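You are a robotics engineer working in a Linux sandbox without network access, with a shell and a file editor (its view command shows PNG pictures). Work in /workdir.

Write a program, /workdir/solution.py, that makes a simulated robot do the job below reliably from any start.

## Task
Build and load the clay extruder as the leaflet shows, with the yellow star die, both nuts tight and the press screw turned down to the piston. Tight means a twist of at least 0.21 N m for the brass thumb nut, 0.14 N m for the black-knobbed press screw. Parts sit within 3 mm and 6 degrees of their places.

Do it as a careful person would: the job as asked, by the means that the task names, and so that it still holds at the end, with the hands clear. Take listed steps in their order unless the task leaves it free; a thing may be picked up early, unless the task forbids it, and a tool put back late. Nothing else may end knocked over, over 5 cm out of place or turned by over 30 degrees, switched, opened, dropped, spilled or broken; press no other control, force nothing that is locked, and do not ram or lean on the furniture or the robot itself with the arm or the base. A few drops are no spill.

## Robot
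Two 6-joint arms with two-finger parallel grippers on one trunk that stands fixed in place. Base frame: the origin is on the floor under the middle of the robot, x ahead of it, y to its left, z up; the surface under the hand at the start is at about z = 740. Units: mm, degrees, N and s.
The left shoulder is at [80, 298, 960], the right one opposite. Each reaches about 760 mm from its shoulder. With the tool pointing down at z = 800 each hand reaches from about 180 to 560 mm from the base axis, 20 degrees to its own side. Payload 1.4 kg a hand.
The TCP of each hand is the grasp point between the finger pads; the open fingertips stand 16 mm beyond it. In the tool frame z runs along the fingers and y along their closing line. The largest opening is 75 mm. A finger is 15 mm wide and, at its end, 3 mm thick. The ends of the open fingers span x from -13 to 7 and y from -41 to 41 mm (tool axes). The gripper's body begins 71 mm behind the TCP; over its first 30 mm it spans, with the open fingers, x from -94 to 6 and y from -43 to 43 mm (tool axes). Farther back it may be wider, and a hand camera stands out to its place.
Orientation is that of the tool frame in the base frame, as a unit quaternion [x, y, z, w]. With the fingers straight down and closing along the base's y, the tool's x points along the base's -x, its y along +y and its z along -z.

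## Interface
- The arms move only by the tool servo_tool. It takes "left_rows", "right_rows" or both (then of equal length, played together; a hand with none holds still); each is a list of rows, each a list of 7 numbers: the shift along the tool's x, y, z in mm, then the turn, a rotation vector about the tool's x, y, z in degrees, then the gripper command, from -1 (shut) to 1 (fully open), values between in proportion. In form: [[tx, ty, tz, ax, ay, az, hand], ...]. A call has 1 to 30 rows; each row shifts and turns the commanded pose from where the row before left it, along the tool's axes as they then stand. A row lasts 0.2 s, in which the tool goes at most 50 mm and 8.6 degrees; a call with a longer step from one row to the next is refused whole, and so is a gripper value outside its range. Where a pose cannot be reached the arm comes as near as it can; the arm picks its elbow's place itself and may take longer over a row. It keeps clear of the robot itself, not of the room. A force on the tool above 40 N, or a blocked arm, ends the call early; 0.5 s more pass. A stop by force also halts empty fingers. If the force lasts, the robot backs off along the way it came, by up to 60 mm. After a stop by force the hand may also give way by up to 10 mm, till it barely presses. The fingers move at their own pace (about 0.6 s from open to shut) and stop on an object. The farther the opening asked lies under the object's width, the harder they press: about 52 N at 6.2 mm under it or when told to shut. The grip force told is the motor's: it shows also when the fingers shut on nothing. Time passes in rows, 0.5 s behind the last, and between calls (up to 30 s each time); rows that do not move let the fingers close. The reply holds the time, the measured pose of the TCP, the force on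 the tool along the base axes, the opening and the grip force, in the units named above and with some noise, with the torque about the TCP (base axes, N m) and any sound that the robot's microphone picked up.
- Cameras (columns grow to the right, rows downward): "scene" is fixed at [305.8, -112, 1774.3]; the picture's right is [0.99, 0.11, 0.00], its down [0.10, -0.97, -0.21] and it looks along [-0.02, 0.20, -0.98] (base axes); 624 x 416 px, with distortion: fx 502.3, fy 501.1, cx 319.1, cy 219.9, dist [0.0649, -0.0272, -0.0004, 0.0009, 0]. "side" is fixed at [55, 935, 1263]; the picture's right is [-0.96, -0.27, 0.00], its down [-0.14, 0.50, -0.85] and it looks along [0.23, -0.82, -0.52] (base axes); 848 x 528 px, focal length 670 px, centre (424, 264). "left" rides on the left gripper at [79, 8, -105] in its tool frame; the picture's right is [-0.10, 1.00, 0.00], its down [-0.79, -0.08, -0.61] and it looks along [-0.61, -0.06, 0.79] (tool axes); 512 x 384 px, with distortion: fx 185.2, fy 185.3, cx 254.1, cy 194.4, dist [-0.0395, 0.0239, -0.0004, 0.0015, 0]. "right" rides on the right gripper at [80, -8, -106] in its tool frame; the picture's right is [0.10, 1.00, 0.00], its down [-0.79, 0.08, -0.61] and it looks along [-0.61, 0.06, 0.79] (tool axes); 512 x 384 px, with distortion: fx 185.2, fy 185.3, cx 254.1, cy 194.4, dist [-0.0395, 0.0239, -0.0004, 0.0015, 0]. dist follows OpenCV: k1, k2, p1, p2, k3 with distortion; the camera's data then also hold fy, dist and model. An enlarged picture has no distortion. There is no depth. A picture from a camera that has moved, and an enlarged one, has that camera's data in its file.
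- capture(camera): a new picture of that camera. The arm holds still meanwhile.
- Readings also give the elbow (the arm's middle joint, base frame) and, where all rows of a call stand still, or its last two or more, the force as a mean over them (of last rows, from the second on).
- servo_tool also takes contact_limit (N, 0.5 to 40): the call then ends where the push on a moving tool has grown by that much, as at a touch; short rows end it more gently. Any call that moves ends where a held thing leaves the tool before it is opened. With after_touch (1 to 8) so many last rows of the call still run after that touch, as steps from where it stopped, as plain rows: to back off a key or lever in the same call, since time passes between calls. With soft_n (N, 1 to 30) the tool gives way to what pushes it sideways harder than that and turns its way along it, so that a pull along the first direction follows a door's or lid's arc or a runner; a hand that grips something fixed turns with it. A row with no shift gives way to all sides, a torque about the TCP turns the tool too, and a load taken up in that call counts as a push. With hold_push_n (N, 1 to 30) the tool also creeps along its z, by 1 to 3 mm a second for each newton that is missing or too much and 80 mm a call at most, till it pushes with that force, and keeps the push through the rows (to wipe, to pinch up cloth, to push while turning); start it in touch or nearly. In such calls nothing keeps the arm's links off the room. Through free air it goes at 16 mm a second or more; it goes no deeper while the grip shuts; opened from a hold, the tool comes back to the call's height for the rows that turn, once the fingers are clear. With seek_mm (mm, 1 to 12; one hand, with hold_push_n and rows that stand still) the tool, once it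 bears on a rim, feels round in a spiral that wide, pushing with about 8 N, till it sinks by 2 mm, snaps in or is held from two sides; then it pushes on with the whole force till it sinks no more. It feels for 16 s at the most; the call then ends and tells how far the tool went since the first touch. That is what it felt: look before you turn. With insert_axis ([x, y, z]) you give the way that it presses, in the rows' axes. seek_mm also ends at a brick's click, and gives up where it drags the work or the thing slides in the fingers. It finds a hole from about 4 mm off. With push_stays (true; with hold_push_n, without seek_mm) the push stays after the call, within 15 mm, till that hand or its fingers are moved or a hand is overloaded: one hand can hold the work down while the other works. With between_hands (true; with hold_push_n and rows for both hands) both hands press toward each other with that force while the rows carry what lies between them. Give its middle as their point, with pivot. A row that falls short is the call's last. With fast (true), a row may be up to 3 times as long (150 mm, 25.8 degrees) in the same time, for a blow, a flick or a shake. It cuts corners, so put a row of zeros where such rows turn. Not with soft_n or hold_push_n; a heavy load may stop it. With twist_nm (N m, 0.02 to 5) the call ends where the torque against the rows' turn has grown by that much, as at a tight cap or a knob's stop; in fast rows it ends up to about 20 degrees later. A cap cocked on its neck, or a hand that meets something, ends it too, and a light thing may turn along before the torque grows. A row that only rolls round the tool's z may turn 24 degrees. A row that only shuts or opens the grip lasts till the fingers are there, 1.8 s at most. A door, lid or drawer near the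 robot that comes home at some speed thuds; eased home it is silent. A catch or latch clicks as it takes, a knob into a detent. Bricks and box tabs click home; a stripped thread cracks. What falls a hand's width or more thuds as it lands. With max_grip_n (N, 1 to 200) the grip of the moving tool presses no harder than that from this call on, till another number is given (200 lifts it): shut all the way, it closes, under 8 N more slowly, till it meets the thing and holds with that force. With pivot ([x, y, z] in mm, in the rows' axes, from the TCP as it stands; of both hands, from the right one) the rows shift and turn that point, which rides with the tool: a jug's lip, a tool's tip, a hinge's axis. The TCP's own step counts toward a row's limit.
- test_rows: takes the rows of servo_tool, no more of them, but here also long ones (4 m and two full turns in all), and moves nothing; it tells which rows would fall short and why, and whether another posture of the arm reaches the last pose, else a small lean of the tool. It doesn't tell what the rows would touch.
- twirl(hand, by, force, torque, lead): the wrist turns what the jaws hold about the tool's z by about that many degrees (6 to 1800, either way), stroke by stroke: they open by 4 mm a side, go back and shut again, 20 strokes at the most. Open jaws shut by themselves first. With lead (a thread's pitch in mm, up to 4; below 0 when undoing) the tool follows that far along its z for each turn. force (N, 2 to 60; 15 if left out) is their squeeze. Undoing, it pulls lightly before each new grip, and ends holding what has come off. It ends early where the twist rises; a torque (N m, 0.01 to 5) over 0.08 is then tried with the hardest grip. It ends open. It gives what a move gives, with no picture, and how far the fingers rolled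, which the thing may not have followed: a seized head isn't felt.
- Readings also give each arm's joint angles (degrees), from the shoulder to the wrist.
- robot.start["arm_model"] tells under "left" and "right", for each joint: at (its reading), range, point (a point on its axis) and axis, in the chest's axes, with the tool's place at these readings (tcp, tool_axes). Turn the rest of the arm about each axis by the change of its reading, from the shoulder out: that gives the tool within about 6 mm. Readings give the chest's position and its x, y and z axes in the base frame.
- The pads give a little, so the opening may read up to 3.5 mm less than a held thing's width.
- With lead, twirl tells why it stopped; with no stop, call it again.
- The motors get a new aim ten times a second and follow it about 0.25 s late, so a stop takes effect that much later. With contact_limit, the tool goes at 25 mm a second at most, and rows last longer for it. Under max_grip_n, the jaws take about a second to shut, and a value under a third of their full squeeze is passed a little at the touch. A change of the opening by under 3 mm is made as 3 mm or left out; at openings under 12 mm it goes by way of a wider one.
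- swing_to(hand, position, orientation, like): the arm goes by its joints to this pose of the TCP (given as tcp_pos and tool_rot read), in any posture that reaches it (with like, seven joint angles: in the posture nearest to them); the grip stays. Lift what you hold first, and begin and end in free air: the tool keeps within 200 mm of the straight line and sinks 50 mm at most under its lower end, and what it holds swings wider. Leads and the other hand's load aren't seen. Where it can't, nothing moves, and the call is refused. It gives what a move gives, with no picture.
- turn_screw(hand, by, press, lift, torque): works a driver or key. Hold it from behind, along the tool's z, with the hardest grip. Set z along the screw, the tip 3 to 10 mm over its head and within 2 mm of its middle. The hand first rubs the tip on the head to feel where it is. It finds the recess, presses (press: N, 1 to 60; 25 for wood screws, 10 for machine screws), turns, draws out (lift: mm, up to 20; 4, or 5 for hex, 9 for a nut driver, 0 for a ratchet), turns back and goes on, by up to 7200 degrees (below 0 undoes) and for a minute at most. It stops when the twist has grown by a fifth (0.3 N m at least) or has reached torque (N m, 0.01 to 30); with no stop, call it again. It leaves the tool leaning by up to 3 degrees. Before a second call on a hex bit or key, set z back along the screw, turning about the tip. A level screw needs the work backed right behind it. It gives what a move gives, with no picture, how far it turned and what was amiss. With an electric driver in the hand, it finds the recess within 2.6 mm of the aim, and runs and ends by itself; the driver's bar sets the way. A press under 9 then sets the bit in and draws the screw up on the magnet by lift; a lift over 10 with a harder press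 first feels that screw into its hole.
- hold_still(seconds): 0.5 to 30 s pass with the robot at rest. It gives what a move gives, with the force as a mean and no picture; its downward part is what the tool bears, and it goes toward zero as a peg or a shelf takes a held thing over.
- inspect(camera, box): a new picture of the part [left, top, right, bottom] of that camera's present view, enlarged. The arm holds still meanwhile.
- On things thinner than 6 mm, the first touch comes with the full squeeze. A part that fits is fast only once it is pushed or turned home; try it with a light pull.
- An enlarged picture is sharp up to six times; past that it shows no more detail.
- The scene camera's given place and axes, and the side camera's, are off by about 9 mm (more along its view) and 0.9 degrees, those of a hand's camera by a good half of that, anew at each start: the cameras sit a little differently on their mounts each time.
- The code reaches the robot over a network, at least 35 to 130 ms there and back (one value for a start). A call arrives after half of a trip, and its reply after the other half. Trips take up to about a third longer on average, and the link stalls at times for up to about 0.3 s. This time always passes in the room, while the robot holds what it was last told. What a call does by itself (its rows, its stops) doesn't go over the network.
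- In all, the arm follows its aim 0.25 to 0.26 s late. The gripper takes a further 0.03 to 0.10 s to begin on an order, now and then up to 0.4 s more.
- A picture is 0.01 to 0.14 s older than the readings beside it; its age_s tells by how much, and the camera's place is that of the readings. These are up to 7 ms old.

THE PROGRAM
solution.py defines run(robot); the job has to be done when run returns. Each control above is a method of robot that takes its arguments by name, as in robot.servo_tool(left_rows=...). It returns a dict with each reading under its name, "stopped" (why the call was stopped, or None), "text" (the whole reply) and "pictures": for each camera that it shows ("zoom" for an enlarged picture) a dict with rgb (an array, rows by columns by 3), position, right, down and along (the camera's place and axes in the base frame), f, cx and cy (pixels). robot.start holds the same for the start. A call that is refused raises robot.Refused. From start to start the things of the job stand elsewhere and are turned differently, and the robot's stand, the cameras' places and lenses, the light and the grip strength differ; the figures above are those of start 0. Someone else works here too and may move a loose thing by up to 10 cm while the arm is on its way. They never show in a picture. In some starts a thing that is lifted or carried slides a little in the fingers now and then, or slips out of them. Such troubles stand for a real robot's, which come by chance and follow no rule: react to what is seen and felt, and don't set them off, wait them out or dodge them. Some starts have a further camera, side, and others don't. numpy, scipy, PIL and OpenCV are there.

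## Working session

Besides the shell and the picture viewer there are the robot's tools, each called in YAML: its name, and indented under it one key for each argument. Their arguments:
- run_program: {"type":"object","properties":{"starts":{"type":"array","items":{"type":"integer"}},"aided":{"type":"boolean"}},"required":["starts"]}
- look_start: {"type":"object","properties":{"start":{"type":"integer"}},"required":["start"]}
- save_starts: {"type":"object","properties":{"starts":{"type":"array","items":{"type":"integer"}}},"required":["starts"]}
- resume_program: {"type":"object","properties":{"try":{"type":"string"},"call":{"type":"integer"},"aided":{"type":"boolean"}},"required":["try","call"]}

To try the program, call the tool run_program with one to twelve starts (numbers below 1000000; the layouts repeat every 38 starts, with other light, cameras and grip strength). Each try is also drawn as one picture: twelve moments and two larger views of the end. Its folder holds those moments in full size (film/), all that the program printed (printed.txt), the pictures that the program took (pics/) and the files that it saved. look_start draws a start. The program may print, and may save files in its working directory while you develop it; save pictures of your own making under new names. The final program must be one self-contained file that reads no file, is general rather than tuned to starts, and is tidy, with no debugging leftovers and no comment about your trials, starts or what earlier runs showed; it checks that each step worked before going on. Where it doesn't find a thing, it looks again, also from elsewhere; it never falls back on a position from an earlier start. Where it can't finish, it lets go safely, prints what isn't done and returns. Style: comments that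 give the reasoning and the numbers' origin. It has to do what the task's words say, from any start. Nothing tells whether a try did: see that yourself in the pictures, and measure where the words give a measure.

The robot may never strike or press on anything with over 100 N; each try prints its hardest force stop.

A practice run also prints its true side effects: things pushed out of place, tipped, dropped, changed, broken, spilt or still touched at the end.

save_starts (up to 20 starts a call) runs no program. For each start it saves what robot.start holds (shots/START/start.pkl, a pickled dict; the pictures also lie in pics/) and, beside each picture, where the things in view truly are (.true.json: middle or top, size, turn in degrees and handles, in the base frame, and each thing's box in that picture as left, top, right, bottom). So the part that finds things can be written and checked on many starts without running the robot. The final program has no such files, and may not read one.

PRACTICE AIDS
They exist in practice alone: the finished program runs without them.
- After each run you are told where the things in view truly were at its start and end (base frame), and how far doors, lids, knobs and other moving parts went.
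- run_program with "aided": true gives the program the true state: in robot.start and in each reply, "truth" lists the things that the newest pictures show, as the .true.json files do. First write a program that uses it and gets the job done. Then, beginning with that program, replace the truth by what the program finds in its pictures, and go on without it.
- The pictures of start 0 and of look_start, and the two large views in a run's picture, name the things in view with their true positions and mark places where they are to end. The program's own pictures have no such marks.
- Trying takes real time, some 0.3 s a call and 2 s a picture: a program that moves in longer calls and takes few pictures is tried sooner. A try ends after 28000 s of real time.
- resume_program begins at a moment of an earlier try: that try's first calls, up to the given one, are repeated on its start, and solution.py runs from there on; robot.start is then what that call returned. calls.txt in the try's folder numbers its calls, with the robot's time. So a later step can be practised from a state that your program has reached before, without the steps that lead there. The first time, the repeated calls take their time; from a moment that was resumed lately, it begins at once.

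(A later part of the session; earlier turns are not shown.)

run_program:
  starts: [316,317,318,319,320,321,322,323,324,325,326,327]

```text
start 316: the program ran to its end; ended at 1670 s after 958 calls; force stops 0; side effects: none; picture: runs/074_start316/film.png
truly, at the start (base frame, mm): white catch tile middle [270.0, 164.0, 758.0], turned -81.0 degrees; silver die holder middle [272.0, 284.0, 758.0], turned 123.0 degrees; yellow star die middle [288.0, -5.0, 758.0], turned -90.0 degrees; aluminium barrel middle [393.0, 235.0, 782.0], turned -90.0 degrees; terracotta clay slug middle [429.0, 493.0, 760.0], turned 160.0 degrees; black piston middle [375.0, 377.0, 764.0], turned -163.0 degrees; steel spacer tube middle [488.0, 230.0, 789.0], turned -90.0 degrees; steel spacer tube middle [488.0, 300.0, 789.0], turned -90.0 degrees; red yoke middle [373.0, -145.0, 759.0], turned -90.0 degrees; brass thumb nut middle [458.0, -206.0, 759.0], turned -162.0 degrees; brass thumb nut middle [257.0, -301.0, 759.0], turned 69.0 degrees; black-knobbed press screw middle [513.0, 162.0, 767.0], turned 114.0 degrees; green strip die middle [288.0, -85.0, 758.0], turned -90.0 degrees; blue coil die middle [288.0, 75.0, 758.0], turned -90.0 degrees; extruder parts board middle [388.0, 70.0, 761.0], turned -90.0 degrees; red extruder stand middle [433.0, 70.0, 827.0], turned -90.0 degrees
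truly, at the end (base frame, mm): white catch tile middle [434.0, 70.0, 767.0], turned 0.0 degrees; silver die holder middle [433.0, 71.0, 800.0], turned 90.0 degrees; yellow star die middle [432.0, 72.0, 808.0], turned -45.0 degrees; aluminium barrel middle [432.0, 71.0, 836.0], turned -149.0 degrees; terracotta clay slug middle [432.0, 71.0, 835.0], turned 99.0 degrees; black piston middle [432.0, 71.0, 867.0], turned 151.0 degrees; steel spacer tube middle [434.0, 128.0, 843.0], turned -100.0 degrees; steel spacer tube middle [433.0, 13.0, 843.0], turned -120.0 degrees; red yoke middle [433.0, 71.0, 888.0], turned -90.0 degrees; brass thumb nut middle [434.0, 128.0, 898.0], turned -134.0 degrees; brass thumb nut middle [433.0, 14.0, 898.0], turned -174.0 degrees; black-knobbed press screw middle [433.0, 71.0, 915.0], turned -130.0 degrees

start 317: the program ran to its end; ended at 1627 s after 949 calls; force stops 0; side effects: none; picture: runs/074_start317/film.png
truly, at the start (base frame, mm): white catch tile middle [293.0, 105.0, 758.0], turned -90.0 degrees; silver die holder middle [486.0, 350.0, 758.0], turned -64.0 degrees; yellow star die middle [288.0, -55.0, 758.0], turned -90.0 degrees; aluminium barrel middle [420.0, 188.0, 782.0], turned -62.0 degrees; terracotta clay slug middle [360.0, 264.0, 772.0], turned -15.0 degrees; black piston middle [225.0, 221.0, 759.0], turned -133.0 degrees; steel spacer tube middle [488.0, 180.0, 789.0], turned -90.0 degrees; steel spacer tube middle [488.0, 250.0, 789.0], turned -90.0 degrees; red yoke middle [373.0, -195.0, 759.0], turned -90.0 degrees; brass thumb nut middle [267.0, -337.0, 759.0], turned 126.0 degrees; brass thumb nut middle [335.0, -301.0, 759.0], turned 3.0 degrees; black-knobbed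 press screw middle [444.0, -123.0, 767.0], turned 1.0 degrees; green strip die middle [288.0, -135.0, 758.0], turned -90.0 degrees; blue coil die middle [288.0, 25.0, 758.0], turned -90.0 degrees; red extruder stand middle [433.0, 20.0, 827.0], turned -90.0 degrees; extruder parts board middle [388.0, 20.0, 761.0], turned -90.0 degrees
truly, at the end (base frame, mm): white catch tile middle [431.0, 21.0, 767.0], turned -1.0 degrees; silver die holder middle [430.0, 20.0, 800.0], turned -90.0 degrees; yellow star die middle [430.0, 21.0, 808.0], turned -30.0 degrees; aluminium barrel middle [430.0, 21.0, 836.0], turned -107.0 degrees; terracotta clay slug middle [431.0, 20.0, 835.0], turned -44.0 degrees; black piston middle [429.0, 20.0, 867.0], turned -63.0 degrees; steel spacer tube middle [432.0, 77.0, 843.0], turned -101.0 degrees; steel spacer tube middle [430.0, -36.0, 843.0], turned -136.0 degrees; red yoke middle [431.0, 20.0, 888.0], turned -91.0 degrees; brass thumb nut middle [431.0, -37.0, 898.0], turned -150.0 degrees; brass thumb nut middle [431.0, 77.0, 898.0], turned 42.0 degrees; black-knobbed press screw middle [431.0, 20.0, 915.0], turned 129.0 degrees

start 318: the program ran to its end; ended at 1785 s after 1014 calls; force stops 0; side effects: none; picture: runs/074_start318/film.png
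truly, at the start (base frame, mm): white catch tile middle [407.0, 223.0, 758.0], turned -37.0 degrees; silver die holder middle [396.0, 386.0, 758.0], turned 105.0 degrees; yellow star die middle [424.0, 34.0, 758.0], turned -144.0 degrees; aluminium barrel middle [493.0, 285.0, 782.0], turned -90.0 degrees; terracotta clay slug middle [486.0, 546.0, 759.0], turned -175.0 degrees; black piston middle [664.0, 388.0, 752.0], turned -65.0 degrees; steel spacer tube middle [588.0, 280.0, 789.0], turned -90.0 degrees; steel spacer tube middle [588.0, 350.0, 789.0], turned -90.0 degrees; red yoke middle [473.0, -95.0, 759.0], turned -90.0 degrees; brass thumb nut middle [556.0, -156.0, 759.0], turned 55.0 degrees; brass thumb nut middle [421.0, -175.0, 759.0], turned 5.0 degrees; black-knobbed press screw middle [689.0, -95.0, 755.0], turned -100.0 degrees; blue coil die middle [388.0, 125.0, 758.0], turned -90.0 degrees; extruder parts board middle [488.0, 120.0, 761.0], turned -90.0 degrees; red extruder stand middle [533.0, 120.0, 827.0], turned -90.0 degrees; green strip die middle [388.0, -35.0, 758.0], turned -90.0 degrees
truly, at the end (base frame, mm): white catch tile middle [531.0, 120.0, 767.0], turned -1.0 degrees; silver die holder middle [530.0, 120.0, 800.0], turned 89.0 degrees; yellow star die middle [530.0, 120.0, 808.0], turned -114.0 degrees; aluminium barrel middle [529.0, 120.0, 836.0], turned -91.0 degrees; terracotta clay slug middle [530.0, 120.0, 835.0], turned -140.0 degrees; black piston middle [530.0, 120.0, 867.0], turned -95.0 degrees; steel spacer tube middle [532.0, 177.0, 843.0], turned -104.0 degrees; steel spacer tube middle [531.0, 63.0, 843.0], turned -121.0 degrees; red yoke middle [531.0, 120.0, 888.0], turned -91.0 degrees; brass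 thumb nut middle [532.0, 177.0, 898.0], turned 110.0 degrees; brass thumb nut middle [530.0, 63.0, 898.0], turned 30.0 degrees; black-knobbed press screw middle [531.0, 120.0, 915.0], turned -27.0 degrees

start 319: the program ran to its end; ended at 1794 s after 1024 calls; force stops 0; side effects: none; picture: runs/074_start319/film.png
truly, at the start (base frame, mm): white catch tile middle [260.0, 88.0, 758.0], turned -89.0 degrees; silver die holder middle [275.0, 349.0, 758.0], turned -76.0 degrees; yellow star die middle [337.0, -61.0, 758.0], turned -62.0 degrees; aluminium barrel middle [355.0, 194.0, 782.0], turned -157.0 degrees; terracotta clay slug middle [377.0, 446.0, 760.0], turned -79.0 degrees; black piston middle [395.0, 377.0, 764.0], turned -130.0 degrees; steel spacer tube middle [488.0, 180.0, 789.0], turned -90.0 degrees; steel spacer tube middle [488.0, 250.0, 789.0], turned -90.0 degrees; red yoke middle [373.0, -195.0, 759.0], turned -90.0 degrees; brass thumb nut middle [312.0, -295.0, 759.0], turned 157.0 degrees; brass thumb nut middle [553.0, -234.0, 754.0], turned 96.0 degrees; black-knobbed press screw middle [472.0, -106.0, 767.0], turned 138.0 degrees; green strip die middle [288.0, -135.0, 758.0], turned -90.0 degrees; blue coil die middle [288.0, 25.0, 758.0], turned -90.0 degrees; extruder parts board middle [388.0, 20.0, 761.0], turned -90.0 degrees; red extruder stand middle [433.0, 20.0, 827.0], turned -90.0 degrees
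truly, at the end (base frame, mm): white catch tile middle [432.0, 21.0, 767.0], turned -1.0 degrees; silver die holder middle [433.0, 21.0, 800.0], turned -91.0 degrees; yellow star die middle [432.0, 22.0, 808.0], turned -16.0 degrees; aluminium barrel middle [432.0, 21.0, 836.0], turned 157.0 degrees; terracotta clay slug middle [431.0, 22.0, 835.0], turned -140.0 degrees; black piston middle [431.0, 21.0, 867.0], turned -176.0 degrees; steel spacer tube middle [433.0, 77.0, 843.0], turned -99.0 degrees; steel spacer tube middle [432.0, -37.0, 843.0], turned -135.0 degrees; red yoke middle [432.0, 20.0, 888.0], turned -91.0 degrees; brass thumb nut middle [432.0, -37.0, 898.0], turned 149.0 degrees; brass thumb nut middle [433.0, 77.0, 898.0], turned 38.0 degrees; black-knobbed press screw middle [432.0, 20.0, 915.0], turned 109.0 degrees

start 320: the program ran to its end; ended at 1803 s after 1037 calls; force stops 0; side effects: none; picture: runs/074_start320/film.png
truly, at the start (base frame, mm): white catch tile middle [393.0, 255.0, 758.0], turned -90.0 degrees; silver die holder middle [367.0, 379.0, 758.0], turned 64.0 degrees; yellow star die middle [359.0, 90.0, 758.0], turned 10.0 degrees; aluminium barrel middle [493.0, 335.0, 782.0], turned -90.0 degrees; terracotta clay slug middle [515.0, 480.0, 772.0], turned -160.0 degrees; black piston middle [459.0, 561.0, 759.0], turned 30.0 degrees; steel spacer tube middle [588.0, 330.0, 789.0], turned -90.0 degrees; steel spacer tube middle [588.0, 400.0, 789.0], turned -90.0 degrees; red yoke middle [454.0, -46.0, 759.0], turned -180.0 degrees; brass thumb nut middle [384.0, -224.0, 754.0], turned 3.0 degrees; brass thumb nut middle [491.0, -144.0, 759.0], turned -81.0 degrees; black-knobbed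 press screw middle [458.0, 37.0, 767.0], turned -107.0 degrees; blue coil die middle [388.0, 175.0, 758.0], turned -90.0 degrees; extruder parts board middle [488.0, 170.0, 761.0], turned -90.0 degrees; red extruder stand middle [533.0, 170.0, 827.0], turned -90.0 degrees; green strip die middle [388.0, 15.0, 758.0], turned -90.0 degrees
truly, at the end (base frame, mm): white catch tile middle [530.0, 170.0, 767.0], turned -90.0 degrees; silver die holder middle [530.0, 170.0, 800.0], turned -90.0 degrees; yellow star die middle [529.0, 170.0, 808.0], turned 46.0 degrees; aluminium barrel middle [529.0, 170.0, 836.0], turned -150.0 degrees; terracotta clay slug middle [529.0, 171.0, 835.0], turned 153.0 degrees; black piston middle [528.0, 170.0, 867.0], turned -56.0 degrees; steel spacer tube middle [530.0, 226.0, 843.0], turned -89.0 degrees; steel spacer tube middle [530.0, 112.0, 843.0], turned -124.0 degrees; red yoke middle [529.0, 169.0, 888.0], turned 90.0 degrees; brass thumb nut middle [530.0, 112.0, 898.0], turned -165.0 degrees; brass thumb nut middle [530.0, 226.0, 898.0], turned -45.0 degrees; black-knobbed press screw middle [529.0, 169.0, 915.0], turned -154.0 degrees
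Setback with the thumb nut: the thumb nut does not catch its thread.

start 321: the program ran to its end; ended at 1635 s after 956 calls; force stops 0; side effects: none; picture: runs/074_start321/film.png
truly, at the start (base frame, mm): white catch tile middle [296.0, 87.0, 758.0], turned -40.0 degrees; silver die holder middle [270.0, 303.0, 758.0], turned 80.0 degrees; yellow star die middle [333.0, -106.0, 758.0], turned 58.0 degrees; aluminium barrel middle [393.0, 135.0, 782.0], turned -90.0 degrees; terracotta clay slug middle [520.0, 274.0, 772.0], turned 6.0 degrees; black piston middle [447.0, 275.0, 764.0], turned 19.0 degrees; steel spacer tube middle [488.0, 130.0, 789.0], turned -90.0 degrees; steel spacer tube middle [488.0, 200.0, 789.0], turned -90.0 degrees; red yoke middle [406.0, -245.0, 759.0], turned -93.0 degrees; brass thumb nut middle [258.0, -270.0, 759.0], turned -120.0 degrees; brass thumb nut middle [515.0, -293.0, 759.0], turned -176.0 degrees; black-knobbed press screw middle [579.0, -285.0, 755.0], turned 91.0 degrees; green strip die middle [288.0, -185.0, 758.0], turned -90.0 degrees; blue coil die middle [288.0, -25.0, 758.0], turned -90.0 degrees; extruder parts board middle [388.0, -30.0, 761.0], turned -90.0 degrees; red extruder stand middle [433.0, -30.0, 827.0], turned -90.0 degrees
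truly, at the end (base frame, mm): white catch tile middle [429.0, -29.0, 767.0], turned -91.0 degrees; silver die holder middle [429.0, -29.0, 800.0], turned -91.0 degrees; yellow star die middle [428.0, -29.0, 808.0], turned 27.0 degrees; aluminium barrel middle [428.0, -29.0, 836.0], turned -136.0 degrees; terracotta clay slug middle [428.0, -29.0, 835.0], turned -46.0 degrees; black piston middle [427.0, -29.0, 867.0], turned -12.0 degrees; steel spacer tube middle [430.0, 27.0, 843.0], turned -100.0 degrees; steel spacer tube middle [429.0, -87.0, 843.0], turned -115.0 degrees; red yoke middle [429.0, -30.0, 888.0], turned -91.0 degrees; brass thumb nut middle [429.0, -86.0, 898.0], turned 180.0 degrees; brass thumb nut middle [430.0, 28.0, 898.0], turned -148.0 degrees; black-knobbed press screw middle [429.0, -30.0, 915.0], turned 129.0 degrees

start 322: the program ran to its end; ended at 1698 s after 964 calls; force stops 0; side effects: none; picture: runs/074_start322/film.png
truly, at the start (base frame, mm): white catch tile middle [293.0, 255.0, 758.0], turned -90.0 degrees; silver die holder middle [287.0, 422.0, 758.0], turned -171.0 degrees; yellow star die middle [319.0, 86.0, 758.0], turned 139.0 degrees; aluminium barrel middle [393.0, 335.0, 782.0], turned -90.0 degrees; terracotta clay slug middle [372.0, 591.0, 759.0], turned 2.0 degrees; black piston middle [558.0, 458.0, 752.0], turned 165.0 degrees; steel spacer tube middle [488.0, 330.0, 789.0], turned -90.0 degrees; steel spacer tube middle [488.0, 400.0, 789.0], turned -90.0 degrees; red yoke middle [413.0, -15.0, 759.0], turned 94.0 degrees; brass thumb nut middle [294.0, -200.0, 759.0], turned -24.0 degrees; brass thumb nut middle [328.0, -108.0, 759.0], turned -54.0 degrees; black-knobbed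 press screw middle [534.0, 44.0, 760.0], turned 70.0 degrees; green strip die middle [288.0, 15.0, 758.0], turned -90.0 degrees; blue coil die middle [288.0, 175.0, 758.0], turned -90.0 degrees; extruder parts board middle [388.0, 170.0, 761.0], turned -90.0 degrees; red extruder stand middle [433.0, 170.0, 827.0], turned -90.0 degrees
truly, at the end (base frame, mm): white catch tile middle [433.0, 171.0, 767.0], turned 0.0 degrees; silver die holder middle [433.0, 171.0, 800.0], turned 90.0 degrees; yellow star die middle [433.0, 171.0, 808.0], turned 169.0 degrees; aluminium barrel middle [433.0, 171.0, 836.0], turned 179.0 degrees; terracotta clay slug middle [433.0, 170.0, 835.0], turned 40.0 degrees; black piston middle [434.0, 172.0, 867.0], turned 134.0 degrees; steel spacer tube middle [433.0, 227.0, 843.0], turned -106.0 degrees; steel spacer tube middle [432.0, 113.0, 843.0], turned -140.0 degrees; red yoke middle [432.0, 171.0, 888.0], turned 90.0 degrees; brass thumb nut middle [432.0, 113.0, 898.0], turned 1.0 degrees; brass thumb nut middle [433.0, 227.0, 898.0], turned -12.0 degrees; black-knobbed press screw middle [432.0, 171.0, 915.0], turned 167.0 degrees
Setback with the thumb nut: the thumb nut does not catch its thread.

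start 323: the program ran to its end; ended at 1701 s after 990 calls; force stops 0; side effects: none; picture: runs/074_start323/film.png
truly, at the start (base frame, mm): white catch tile middle [312.0, 213.0, 758.0], turned -157.0 degrees; silver die holder middle [279.0, 340.0, 758.0], turned -3.0 degrees; yellow star die middle [339.0, 34.0, 758.0], turned -61.0 degrees; aluminium barrel middle [393.0, 285.0, 782.0], turned -90.0 degrees; terracotta clay slug middle [447.0, 548.0, 759.0], turned 3.0 degrees; black piston middle [281.0, 452.0, 764.0], turned -125.0 degrees; steel spacer tube middle [488.0, 280.0, 789.0], turned -90.0 degrees; steel spacer tube middle [488.0, 350.0, 789.0], turned -90.0 degrees; red yoke middle [399.0, -103.0, 759.0], turned 86.0 degrees; brass thumb nut middle [273.0, -174.0, 759.0], turned 85.0 degrees; brass thumb nut middle [267.0, -253.0, 759.0], turned -85.0 degrees; black-knobbed press screw middle [521.0, -26.0, 767.0], turned 70.0 degrees; green strip die middle [288.0, -35.0, 758.0], turned -90.0 degrees; blue coil die middle [288.0, 125.0, 758.0], turned -90.0 degrees; extruder parts board middle [388.0, 120.0, 761.0], turned -90.0 degrees; red extruder stand middle [433.0, 120.0, 827.0], turned -90.0 degrees
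truly, at the end (base frame, mm): white catch tile middle [433.0, 121.0, 767.0], turned -91.0 degrees; silver die holder middle [432.0, 122.0, 800.0], turned -91.0 degrees; yellow star die middle [433.0, 121.0, 808.0], turned -15.0 degrees; aluminium barrel middle [433.0, 121.0, 836.0], turned -157.0 degrees; terracotta clay slug middle [433.0, 122.0, 835.0], turned 138.0 degrees; black piston middle [432.0, 120.0, 867.0], turned 159.0 degrees; steel spacer tube middle [433.0, 178.0, 843.0], turned -106.0 degrees; steel spacer tube middle [431.0, 64.0, 843.0], turned -121.0 degrees; red yoke middle [432.0, 121.0, 888.0], turned 89.0 degrees; brass thumb nut middle [433.0, 178.0, 898.0], turned 127.0 degrees; brass thumb nut middle [431.0, 64.0, 898.0], turned -48.0 degrees; black-knobbed press screw middle [432.0, 121.0, 915.0], turned 134.0 degrees
Setback with the white tile: the right hand is caught.

start 324: the program ran to its end; ended at 1703 s after 1020 calls; force stops 0; side effects: none; picture: runs/074_start324/film.png
truly, at the start (base frame, mm): white catch tile middle [326.0, 87.0, 758.0], turned 128.0 degrees; silver die holder middle [372.0, 450.0, 758.0], turned -173.0 degrees; yellow star die middle [438.0, 27.0, 758.0], turned 160.0 degrees; aluminium barrel middle [393.0, 335.0, 782.0], turned -90.0 degrees; terracotta clay slug middle [585.0, 469.0, 759.0], turned -92.0 degrees; black piston middle [337.0, 536.0, 764.0], turned 135.0 degrees; steel spacer tube middle [488.0, 330.0, 789.0], turned -90.0 degrees; steel spacer tube middle [488.0, 400.0, 789.0], turned -90.0 degrees; red yoke middle [373.0, -45.0, 759.0], turned -90.0 degrees; brass thumb nut middle [462.0, -89.0, 759.0], turned -141.0 degrees; brass thumb nut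 middle [516.0, -103.0, 759.0], turned 24.0 degrees; black-knobbed press screw middle [565.0, 17.0, 755.0], turned 10.0 degrees; blue coil die middle [288.0, 175.0, 758.0], turned -90.0 degrees; extruder parts board middle [388.0, 170.0, 761.0], turned -90.0 degrees; red extruder stand middle [433.0, 170.0, 827.0], turned -90.0 degrees; green strip die middle [288.0, 15.0, 758.0], turned -90.0 degrees
truly, at the end (base frame, mm): white catch tile middle [431.0, 171.0, 767.0], turned 179.0 degrees; silver die holder middle [431.0, 171.0, 800.0], turned 89.0 degrees; yellow star die middle [431.0, 172.0, 808.0], turned -157.0 degrees; aluminium barrel middle [431.0, 172.0, 836.0], turned -165.0 degrees; terracotta clay slug middle [431.0, 172.0, 835.0], turned -79.0 degrees; black piston middle [431.0, 171.0, 867.0], turned 76.0 degrees; steel spacer tube middle [432.0, 228.0, 843.0], turned -105.0 degrees; steel spacer tube middle [431.0, 113.0, 843.0], turned -144.0 degrees; red yoke middle [432.0, 171.0, 888.0], turned -91.0 degrees; brass thumb nut middle [432.0, 228.0, 898.0], turned -73.0 degrees; brass thumb nut middle [431.0, 114.0, 898.0], turned 33.0 degrees; black-knobbed press screw middle [432.0, 171.0, 915.0], turned 161.0 degrees

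start 325: the program ran to its end; ended at 2027 s after 1212 calls; force stops 0; side effects: none; picture: runs/074_start325/film.png
truly, at the start (base frame, mm): white catch tile middle [363.0, 111.0, 758.0], turned 180.0 degrees; silver die holder middle [453.0, 269.0, 758.0], turned -170.0 degrees; yellow star die middle [388.0, -55.0, 758.0], turned -90.0 degrees; aluminium barrel middle [493.0, 185.0, 782.0], turned -90.0 degrees; terracotta clay slug middle [387.0, 353.0, 772.0], turned -104.0 degrees; black piston middle [498.0, 414.0, 758.0], turned 9.0 degrees; steel spacer tube middle [588.0, 180.0, 789.0], turned -90.0 degrees; steel spacer tube middle [588.0, 250.0, 789.0], turned -90.0 degrees; red yoke middle [480.0, -151.0, 759.0], turned -81.0 degrees; brass thumb nut middle [351.0, -243.0, 759.0], turned 126.0 degrees; brass thumb nut middle [385.0, -355.0, 759.0], turned 174.0 degrees; black-knobbed press screw middle [608.0, -141.0, 767.0], turned -36.0 degrees; green strip die middle [388.0, -135.0, 758.0], turned -90.0 degrees; blue coil die middle [388.0, 25.0, 758.0], turned -90.0 degrees; extruder parts board middle [488.0, 20.0, 761.0], turned -90.0 degrees; red extruder stand middle [533.0, 20.0, 827.0], turned -90.0 degrees
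truly, at the end (base frame, mm): white catch tile middle [529.0, 22.0, 767.0], turned 180.0 degrees; silver die holder middle [528.0, 22.0, 800.0], turned 90.0 degrees; yellow star die middle [527.0, 23.0, 808.0], turned -58.0 degrees; aluminium barrel middle [527.0, 23.0, 836.0], turned -75.0 degrees; terracotta clay slug middle [527.0, 23.0, 835.0], turned -155.0 degrees; black piston middle [527.0, 23.0, 867.0], turned -80.0 degrees; steel spacer tube middle [528.0, 79.0, 843.0], turned -101.0 degrees; steel spacer tube middle [529.0, -36.0, 843.0], turned -121.0 degrees; red yoke middle [528.0, 22.0, 888.0], turned -90.0 degrees; brass thumb nut middle [529.0, 79.0, 898.0], turned 152.0 degrees; brass thumb nut middle [528.0, -35.0, 898.0], turned -156.0 degrees; black-knobbed press screw middle [528.0, 22.0, 915.0], turned -137.0 degrees
Setback with the white tile: the left arm was stopped: stopped in row 9 (left hand): the held thing left the tool; the commanded pose is now the measured one.
Setback with the thumb nut: the fingers missed the thumb nut.
Setback with the thumb nut: the fingers missed the thumb nut.

start 326: the program ran to its end; ended at 1653 s after 959 calls; force stops 0; side effects: none; picture: runs/074_start326/film.png
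truly, at the start (base frame, mm): white catch tile middle [300.0, 0.0, 758.0], turned 115.0 degrees; silver die holder middle [287.0, 278.0, 758.0], turned 56.0 degrees; yellow star die middle [528.0, 41.0, 758.0], turned 72.0 degrees; aluminium barrel middle [393.0, 235.0, 782.0], turned -90.0 degrees; terracotta clay slug middle [479.0, 384.0, 772.0], turned 24.0 degrees; black piston middle [318.0, 426.0, 764.0], turned 67.0 degrees; steel spacer tube middle [488.0, 230.0, 789.0], turned -90.0 degrees; steel spacer tube middle [488.0, 300.0, 789.0], turned -90.0 degrees; red yoke middle [373.0, -145.0, 759.0], turned -90.0 degrees; brass thumb nut middle [281.0, -226.0, 759.0], turned -107.0 degrees; brass thumb nut middle [348.0, -257.0, 759.0], turned 135.0 degrees; black-knobbed press screw middle [551.0, -67.0, 761.0], turned -61.0 degrees; green strip die middle [288.0, -85.0, 758.0], turned -90.0 degrees; blue coil die middle [288.0, 75.0, 758.0], turned -90.0 degrees; extruder parts board middle [388.0, 70.0, 761.0], turned -90.0 degrees; red extruder stand middle [433.0, 70.0, 827.0], turned -90.0 degrees
truly, at the end (base frame, mm): white catch tile middle [433.0, 70.0, 767.0], turned 180.0 degrees; silver die holder middle [432.0, 70.0, 800.0], turned -91.0 degrees; yellow star die middle [433.0, 71.0, 808.0], turned 87.0 degrees; aluminium barrel middle [433.0, 71.0, 836.0], turned -151.0 degrees; terracotta clay slug middle [433.0, 71.0, 835.0], turned -20.0 degrees; black piston middle [432.0, 71.0, 867.0], turned 6.0 degrees; steel spacer tube middle [434.0, 127.0, 843.0], turned -104.0 degrees; steel spacer tube middle [433.0, 13.0, 843.0], turned -121.0 degrees; red yoke middle [432.0, 69.0, 888.0], turned -91.0 degrees; brass thumb nut middle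 [434.0, 127.0, 898.0], turned -63.0 degrees; brass thumb nut middle [432.0, 13.0, 898.0], turned 157.0 degrees; black-knobbed press screw middle [432.0, 69.0, 915.0], turned 155.0 degrees
Setback with the white tile: the right hand is caught.

start 327: the program ran to its end; ended at 1675 s after 970 calls; force stops 0; side effects: none; picture: runs/074_start327/film.png
truly, at the start (base frame, mm): white catch tile middle [243.0, 155.0, 758.0], turned -90.0 degrees; silver die holder middle [413.0, 432.0, 758.0], turned 94.0 degrees; yellow star die middle [242.0, -19.0, 758.0], turned -176.0 degrees; aluminium barrel middle [233.0, 240.0, 782.0], turned -157.0 degrees; terracotta clay slug middle [272.0, 380.0, 772.0], turned 135.0 degrees; black piston middle [498.0, 281.0, 760.0], turned -64.0 degrees; steel spacer tube middle [438.0, 230.0, 789.0], turned -90.0 degrees; steel spacer tube middle [438.0, 300.0, 789.0], turned -90.0 degrees; red yoke middle [323.0, -145.0, 759.0], turned -90.0 degrees; brass thumb nut middle [350.0, -249.0, 759.0], turned 166.0 degrees; brass thumb nut middle [223.0, -219.0, 759.0], turned 160.0 degrees; black-knobbed press screw middle [479.0, -69.0, 760.0], turned -149.0 degrees; green strip die middle [238.0, -85.0, 758.0], turned -90.0 degrees; blue coil die middle [238.0, 75.0, 758.0], turned -90.0 degrees; extruder parts board middle [338.0, 70.0, 761.0], turned -90.0 degrees; red extruder stand middle [383.0, 70.0, 827.0], turned -90.0 degrees
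truly, at the end (base frame, mm): white catch tile middle [381.0, 72.0, 767.0], turned -1.0 degrees; silver die holder middle [382.0, 71.0, 800.0], turned -91.0 degrees; yellow star die middle [381.0, 72.0, 808.0], turned -104.0 degrees; aluminium barrel middle [382.0, 72.0, 836.0], turned 112.0 degrees; terracotta clay slug middle [381.0, 72.0, 835.0], turned 59.0 degrees; black piston middle [382.0, 71.0, 867.0], turned -90.0 degrees; steel spacer tube middle [383.0, 127.0, 843.0], turned -103.0 degrees; steel spacer tube middle [381.0, 14.0, 843.0], turned -136.0 degrees; red yoke middle [381.0, 70.0, 888.0], turned -91.0 degrees; brass thumb nut middle [383.0, 128.0, 898.0], turned -142.0 degrees; brass thumb nut middle [381.0, 14.0, 898.0], turned 109.0 degrees; black-knobbed press screw middle [381.0, 70.0, 915.0], turned -123.0 degrees
```

```bash
cd /workdir; cmp solution.py /tmp/final_b.py && echo same; wc -l solution.py; ps aux | grep -E "sleep 20|mem.log" | head; ls; ls -d */ | tail -20
```

```text
same
2622 solution.py
agent    21840  0.0  0.0   7696  3412 ?        S    06:26   0:00 sleep 20
agent    21852  0.0  0.0   4324  2652 ?        S    06:26   0:00 grep -E sleep 20|mem.log
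__pycache__
build.py
dev
pics
runs
shots
solution.py
src
start0
tl.py
__pycache__/
dev/
pics/
runs/
shots/
src/
start0/
```

```bash
cd /workdir; ps -eo pid,ppid,cmd | grep -v "ps -eo" | tail -20; ls runs | tail -15
```

```text
  445   444 bash /dev/fd/3
19289     2 [kworker/u8:2-flush-254:0]
19524     2 [kworker/0:1-cgroup_pidlist_destroy]
19569     1 bash /dev/fd/3
20271     2 [kdamond.0]
20447     2 [kworker/u8:3-ext4-rsv-conversion]
20915     2 [kworker/1:1-virtio_vsock]
20997     2 [kworker/u8:5-ext4-rsv-conversion]
21119     2 [kworker/u8:1-events_unbound]
21345     2 [kworker/0:0-virtio_vsock]
21451     2 [kworker/1:0-cgroup_pidlist_destroy]
21639     2 [kworker/0:2-cgroup_pidlist_destroy]
21665     2 [kworker/1:2-cgroup_pidlist_destroy]
21712     2 [kworker/u8:0-ext4-rsv-conversion]
21840 19569 sleep 20
21868   445 bash /dev/fd/3
21869 21868 bash /dev/fd/3
21873 21869 tail -20
071_start310
072_start310
073_start310
074_start316
074_start317
074_start318
074_start319
074_start320
074_start321
074_start322
074_start323
074_start324
074_start325
074_start326
074_start327
```

```bash
cd /workdir; sed -n 1,330p solution.py
```

```text
"""Builds and loads the clay extruder in the leaflet's order.

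The scene camera finds the parts roughly. Each hand camera is calibrated on the
stand and its board, and then measures each part before it is gripped, in the
fingers and at its seat, by fitting the part's edges to enlarged pictures.

Lengths are in mm, angles in degrees. Poses are 4 x 4 matrices in the stand's
frame unless said otherwise: its origin lies on the board under the middle of
the stand, z points up and y along the line of the two rods.
"""
from collections import namedtuple
from contextlib import suppress
from functools import cached_property, lru_cache
from itertools import product

import cv2
import numpy as np
from scipy.spatial.transform import Rotation


class Setback(Exception):
    """A step did not go as planned; the job looks again and tries anew."""


class Stuck(Setback):
    """The hand or its load does not come free."""


# ---------------------------------------------------------------------- poses

def pose(axes=np.eye(3), at=(0, 0, 0)):
    T = np.eye(4)
    T[:3, :3], T[:3, 3] = axes, at
    return T


def shift(x=0, y=0, z=0):
    return pose(at=(x, y, z))


def turn(i, j, degrees):
    """The turn that takes axis i toward axis j."""
    T = np.eye(4)
    T[i, i] = T[j, j] = np.cos(np.radians(degrees))
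    T[j, i] = np.sin(np.radians(degrees))
    T[i, j] = -T[j, i]
    return T


def Rx(degrees):
    return turn(1, 2, degrees)


def Ry(degrees):
    return turn(2, 0, degrees)


def Rz(degrees):
    return turn(0, 1, degrees)


def inv(T):
    return pose(T[:3, :3].T, -T[:3, :3].T @ T[:3, 3])


def apply(T, points):
    return np.asarray(points, float) @ T[:3, :3].T + T[:3, 3]


def twist(x):
    """The pose, or stack of poses, for a shift and a rotation vector."""
    x = np.asarray(x, float)
    T = np.zeros(x.shape[:-1] + (4, 4))
    T[..., :3, :3] = Rotation.from_rotvec(x[..., 3:], degrees=True).as_matrix()
    T[..., :3, 3], T[..., 3, 3] = x[..., :3], 1
    return T


def untwist(T):
    return np.r_[T[:3, 3], Rotation.from_matrix(T[:3, :3]).as_rotvec(degrees=True)]


def adjoint(T):
    """Carries a small twist from T's own frame into its parent's frame."""
    A = np.zeros((6, 6))
    A[:3, :3] = A[3:, 3:] = T[:3, :3]
    A[:3, 3:] = np.radians(np.cross(np.eye(3), T[:3, 3])) @ T[:3, :3]
    return A


def carried(cov, T):
    return adjoint(T) @ cov @ adjoint(T).T


def spread(*sigmas):
    """The covariance of a twist: six sigmas, or one each for shift and turn."""
    return np.diag(np.square(np.repeat(sigmas, 6 // len(sigmas)), dtype=float))


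def norm(v):
    return np.linalg.norm(v, axis=-1)


def lean(T):
    """How far T's z axis is from pointing straight up."""
    return np.degrees(np.arccos(np.clip(T[2, 2], -1, 1)))


def heading(T):
    return np.degrees(np.arctan2(T[1, 0] - T[0, 1], T[0, 0] + T[1, 1]))


# --------------------------------------------------------------------- shapes

class Box:
    def __init__(self, half_x, half_y, bottom, top, x=0, y=0):
        self.low = np.array([x - half_x, y - half_y, bottom], float)
        self.high = np.array([x + half_x, y + half_y, top], float)
        self.middle = (self.low + self.high) / 2

    def span(self, start, way):
        """How far along each ray the solid begins and ends."""
        a, b = (self.low - start) / way, (self.high - start) / way
        return np.minimum(a, b).max(1), np.maximum(a, b).min(1)

    def distance(self, points):
        d = np.maximum(self.low - points, points - self.high)
        return norm(np.maximum(d, 0)) + np.minimum(d.max(1), 0)


class Cylinder(Box):
    def __init__(self, radius, bottom, top, x=0, y=0):
        super().__init__(radius, radius, bottom, top, x, y)
        self.radius, self.axis = radius, np.array([x, y], float)

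    def span(self, start, way):
        off, flat = start[:, :2] - self.axis, way[:, :2]
        a, b = (flat ** 2).sum(1), (off * flat).sum(1)
        root = np.sqrt(np.maximum(b * b - a * ((off ** 2).sum(1) - self.radius ** 2), 0))
        low, high = ((z[2] - start[:, 2]) / way[:, 2] for z in (self.low, self.high))
        return (np.maximum((-b - root) / a, np.minimum(low, high)),
                np.minimum((-b + root) / a, np.maximum(low, high)))

    def distance(self, points):
        out = np.hypot(*(points[:, :2] - self.axis).T) - self.radius
        up = np.maximum(self.low[2] - points[:, 2], points[:, 2] - self.high[2])
        return np.hypot(np.maximum(out, 0), np.maximum(up, 0)) + np.minimum(np.maximum(out, up), 0)


class Shape:
    """Solids, which block the view and the hand, and the edges that a picture shows.

    An edge point is a row of place, direction and weight; the weight is lower
    for edges that shadows and reflections often spoil.
    """

    def __init__(self, *solids, holes=()):
        self.solids, self.holes = solids, holes
        self.fixed, self.walls, self.rims = np.zeros((0, 7)), [], []
        self.low = np.min([s.low for s in solids], 0)
        self.high = np.max([s.high for s in solids], 0)
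        self.corners = np.array(np.meshgrid(*zip(self.low, self.high))).reshape(3, 8).T
        self.middle, self.reach = (self.low + self.high) / 2, norm(self.high - self.low) / 2

    def curve(self, points, ways, weight=1):
        rows = np.c_[points, ways / norm(ways)[:, None], np.full(len(points), weight)]
        self.fixed = np.vstack([self.fixed, rows])
        return self

    def line(self, a, b, weight=1):
        way = np.subtract(b, a)
        n = int(np.clip(norm(way) / 4, 3, 30))
        return self.curve(a + np.outer((np.arange(n) + .5) / n, way), np.tile(way, (n, 1)), weight)

    def rectangle(self, half_x, half_y, z, x=0, y=0, weight=1):
        ends = [(x + half_x * i, y + half_y * j, z) for i, j in ((1, 1), (-1, 1), (-1, -1), (1, -1))]
        for k in range(4):
            self.line(ends[k], ends[k - 1], weight)
        return self

    def circle(self, radius, z, x=0, y=0, weight=1):
        a = np.linspace(0, 2 * np.pi, 48 if radius > 12 else 24, endpoint=False)
        points = np.c_[x + radius * np.cos(a), y + radius * np.sin(a), z + 0 * a]
        return self.curve(points, np.c_[-np.sin(a), np.cos(a), 0 * a], weight)

    def wall(self, radius, bottom, top, x=0, y=0, weight=1):
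        """A round wall, whose two outlines depend on where it is seen from."""
        n = int(np.clip((top - bottom) / 3, 3, 20))
        self.walls.append((x, y, radius, bottom + (top - bottom) * (np.arange(n) + .5) / n, weight))
        return self

    def rim(self, points, face):
        """A closed edge of a black thing, which shows well only where it is the outline.
        Face is 1 if the flat side next to it looks up, and -1 if down."""
        ways = np.roll(points, -1, 0) - np.roll(points, 1, 0)
        self.rims.append((slice(len(self.fixed), len(self.fixed) + len(points)), face))
        return self.curve(points, ways)

    def edges(self, eye):
        rows = [self.fixed.copy()]
        for span, face in self.rims:
            rim = rows[0][span]
            toward = eye - rim[:, :3]
            rim[:, 6] *= np.where((toward * rim[:, :3])[:, :2].sum(1) * face * toward[:, 2] < 0, 1, .1)
        for x, y, radius, heights, weight in self.walls:
            toward = np.arctan2(eye[1] - y, eye[0] - x)
            aside = np.arccos(min(radius / (np.hypot(eye[0] - x, eye[1] - y) + 1e-9), 1))
            for a in (toward + aside, toward - aside) if aside > .5 else ():
                row = [x + radius * np.cos(a), y + radius * np.sin(a), 0, 0, 0, 1, weight]
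                rows.append(row + np.outer(heights, np.eye(7)[2]))
        return np.vstack(rows)

    def hides(self, points, eye):
        """Which points lie behind more than a graze of the solids."""
        length = norm(eye - points)
        way = (eye - points) / length[:, None] + 1e-9
        inside = np.zeros(len(points))
        for solid in self.solids:
            a, b = solid.span(points, way)
            a, b = np.maximum(a, 0), np.minimum(b, length)
            inside += np.maximum(b - a, 0)
            for hole in self.holes:
                c, d = hole.span(points, way)
                inside -= np.maximum(np.minimum(d, b) - np.maximum(c, a), 0)
        return inside > 1.5

    def distance(self, points):
        return np.min([solid.distance(points) for solid in self.solids], 0)

    @cached_property
    def skin(self):
        """Points all over the outside, to test it against other things."""
        points = [self.fixed[:, :3]]
        for x, y, radius, heights, _ in self.walls:
            a, z = (g.ravel() for g in np.meshgrid(np.arange(12) * np.pi / 6, heights[::2]))
            points.append(np.c_[x + radius * np.cos(a), y + radius * np.sin(a), z])
        return np.vstack(points)


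class Thing:
    """A shape at a place."""

    def __init__(self, shape, place=np.eye(4)):
        self.shape, self.place = shape, place

    @property
    def middle(self):
        return apply(self.place, self.shape.middle)

    def surround(self, margin):
        corners = self.shape.corners
        return apply(self.place, corners + margin * np.sign(corners - self.shape.middle))

    def distance(self, points):
        return self.shape.distance(apply(inv(self.place), points))


class Group:
    """Things that are fitted as one, in the frame of the first."""

    def __init__(self, *things):
        self.members = [(thing.shape, inv(things[0].place) @ thing.place) for thing in things]
        self.middle, self.reach = things[0].shape.middle, things[0].shape.reach

    def edges(self, eye):
        rows = [(shape.edges(apply(inv(at), eye)), at) for shape, at in self.members]
        return np.vstack([np.c_[apply(at, e[:, :3]), e[:, 3:6] @ at[:3, :3].T, e[:, 6]] for e, at in rows])

    def hides(self, points, eye):
        return np.any([shape.hides(apply(inv(at), points), apply(inv(at), eye)) for shape, at in self.members], 0)


# All sizes below were measured by fitting these models to enlarged pictures.
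TABLE = -12                     # the board is 12 thick
BOARD = Box(150, 380, TABLE, 0, x=-45)
BLOCK = Box(30, 30, 0, 30, x=45, y=-200)
RODS, ROD_TOP, ROD_NECK = (57, -57), 151.1, 134.3     # a rod is thinner above its neck


def stand_shape():
    posts = [Cylinder(r, z0, z1, y=y) for y in RODS for r, z0, z1 in ((8.9, 12, 42), (3.8, 42, 151))]
    s = Shape(Box(48, 85, 0, 12), *posts)
    s.rectangle(48, 85, 12).rectangle(48, 85, 0, weight=.3).rectangle(26, 26, 12, weight=.5)
    for y in RODS:
        s.circle(9, 42, y=y).wall(9, 17, 42, y=y, weight=.3)
        s.wall(3.9, 42, 137, y=y).wall(3.9, 137, 149, y=y).circle(3.05, ROD_TOP, y=y, weight=.5)
    return s


def bench_shape():
    """The board with its wooden block, and the stand where it is at the start."""
    stand = stand_shape()
    s = Shape(BLOCK, *stand.solids)
    s.fixed, s.walls = stand.fixed, stand.walls
    s.rectangle(150, 380, 0, x=-45, weight=.7)
    return s.rectangle(30, 30, 30, 45, -200, weight=.5).circle(6.45, 30, 45, -200)


def tile_shape():
    s = Shape(Box(24.9, 24.9, .9, 11.1), Box(24.1, 24.1, 0, 12))      # its edges are rounded
    for half, z in ((24.1, 0), (24.9, .9), (24.9, 11.1), (24.1, 12)):
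        s.rectangle(half, half, z, weight=.7)
    return s


def holder_shape():
    s = Shape(Box(72, 29, 0, 12), holes=(Cylinder(23.7, 8, 12), Cylinder(15, 0, 8)))
    s.rectangle(72, 29, 12).rectangle(72, 29, 0, weight=.4)
    s.circle(23.7, 12).circle(23.7, 8, weight=.4).circle(15, 8).circle(15, 0, weight=.4)
    for x in RODS:
        s.circle(4.7, 12, x).circle(4.7, 0, x)
    return s


def puck_shape(radius, height, inset, rise):
    """A cylinder whose rims are chamfered by inset and rise."""
    s = Shape(Cylinder(radius, rise, height - rise), Cylinder(radius - inset, 0, rise),
              Cylinder(radius - inset, height - rise, height))
    for face, rim in ((0, rise), (height, height - rise)):
        s.circle(radius - inset, face, weight=.7).circle(radius, rim, weight=.7)
    return s.wall(radius, rise, height - rise)


def barrel_shape():
    s = Shape(Cylinder(27.5, 0, 60), holes=(Cylinder(20, 9, 60), Cylinder(23.7, 0, 9)))
    s.circle(27.5, 60).circle(20, 60).wall(27.5, 9, 60).circle(27.8, 8.1).circle(27.8, 2.1)
    return s.circle(27.5, 0, weight=.4).circle(23.7, 0)


def spacer_shape():
```

```bash
cd /workdir; cat runs/074_start325/printed.txt | head -40; grep -n "start\b\|trial\|earlier run\|debug" solution.py | grep "#" | head -20
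```

```text
Setback with the white tile: the left arm was stopped: stopped in row 9 (left hand): the held thing left the tool; the commanded pose is now the measured one.
Setback with the thumb nut: the fingers missed the thumb nut.
Setback with the thumb nut: the fingers missed the thumb nut.
576:# The links' lengths and the joints' ranges are those of robot.start["arm_model"].
848:            self.restart()      # unless something is in the way, the command has been lost track of
```

```bash
kill 19569; sleep 1; ps -p 19569 | tail -1; cd /workdir; cmp solution.py runs/074_start325/solution.py && echo "same as run 074"
```

```text
19569 ?        00:00:00 bash <defunct>
same as run 074
```

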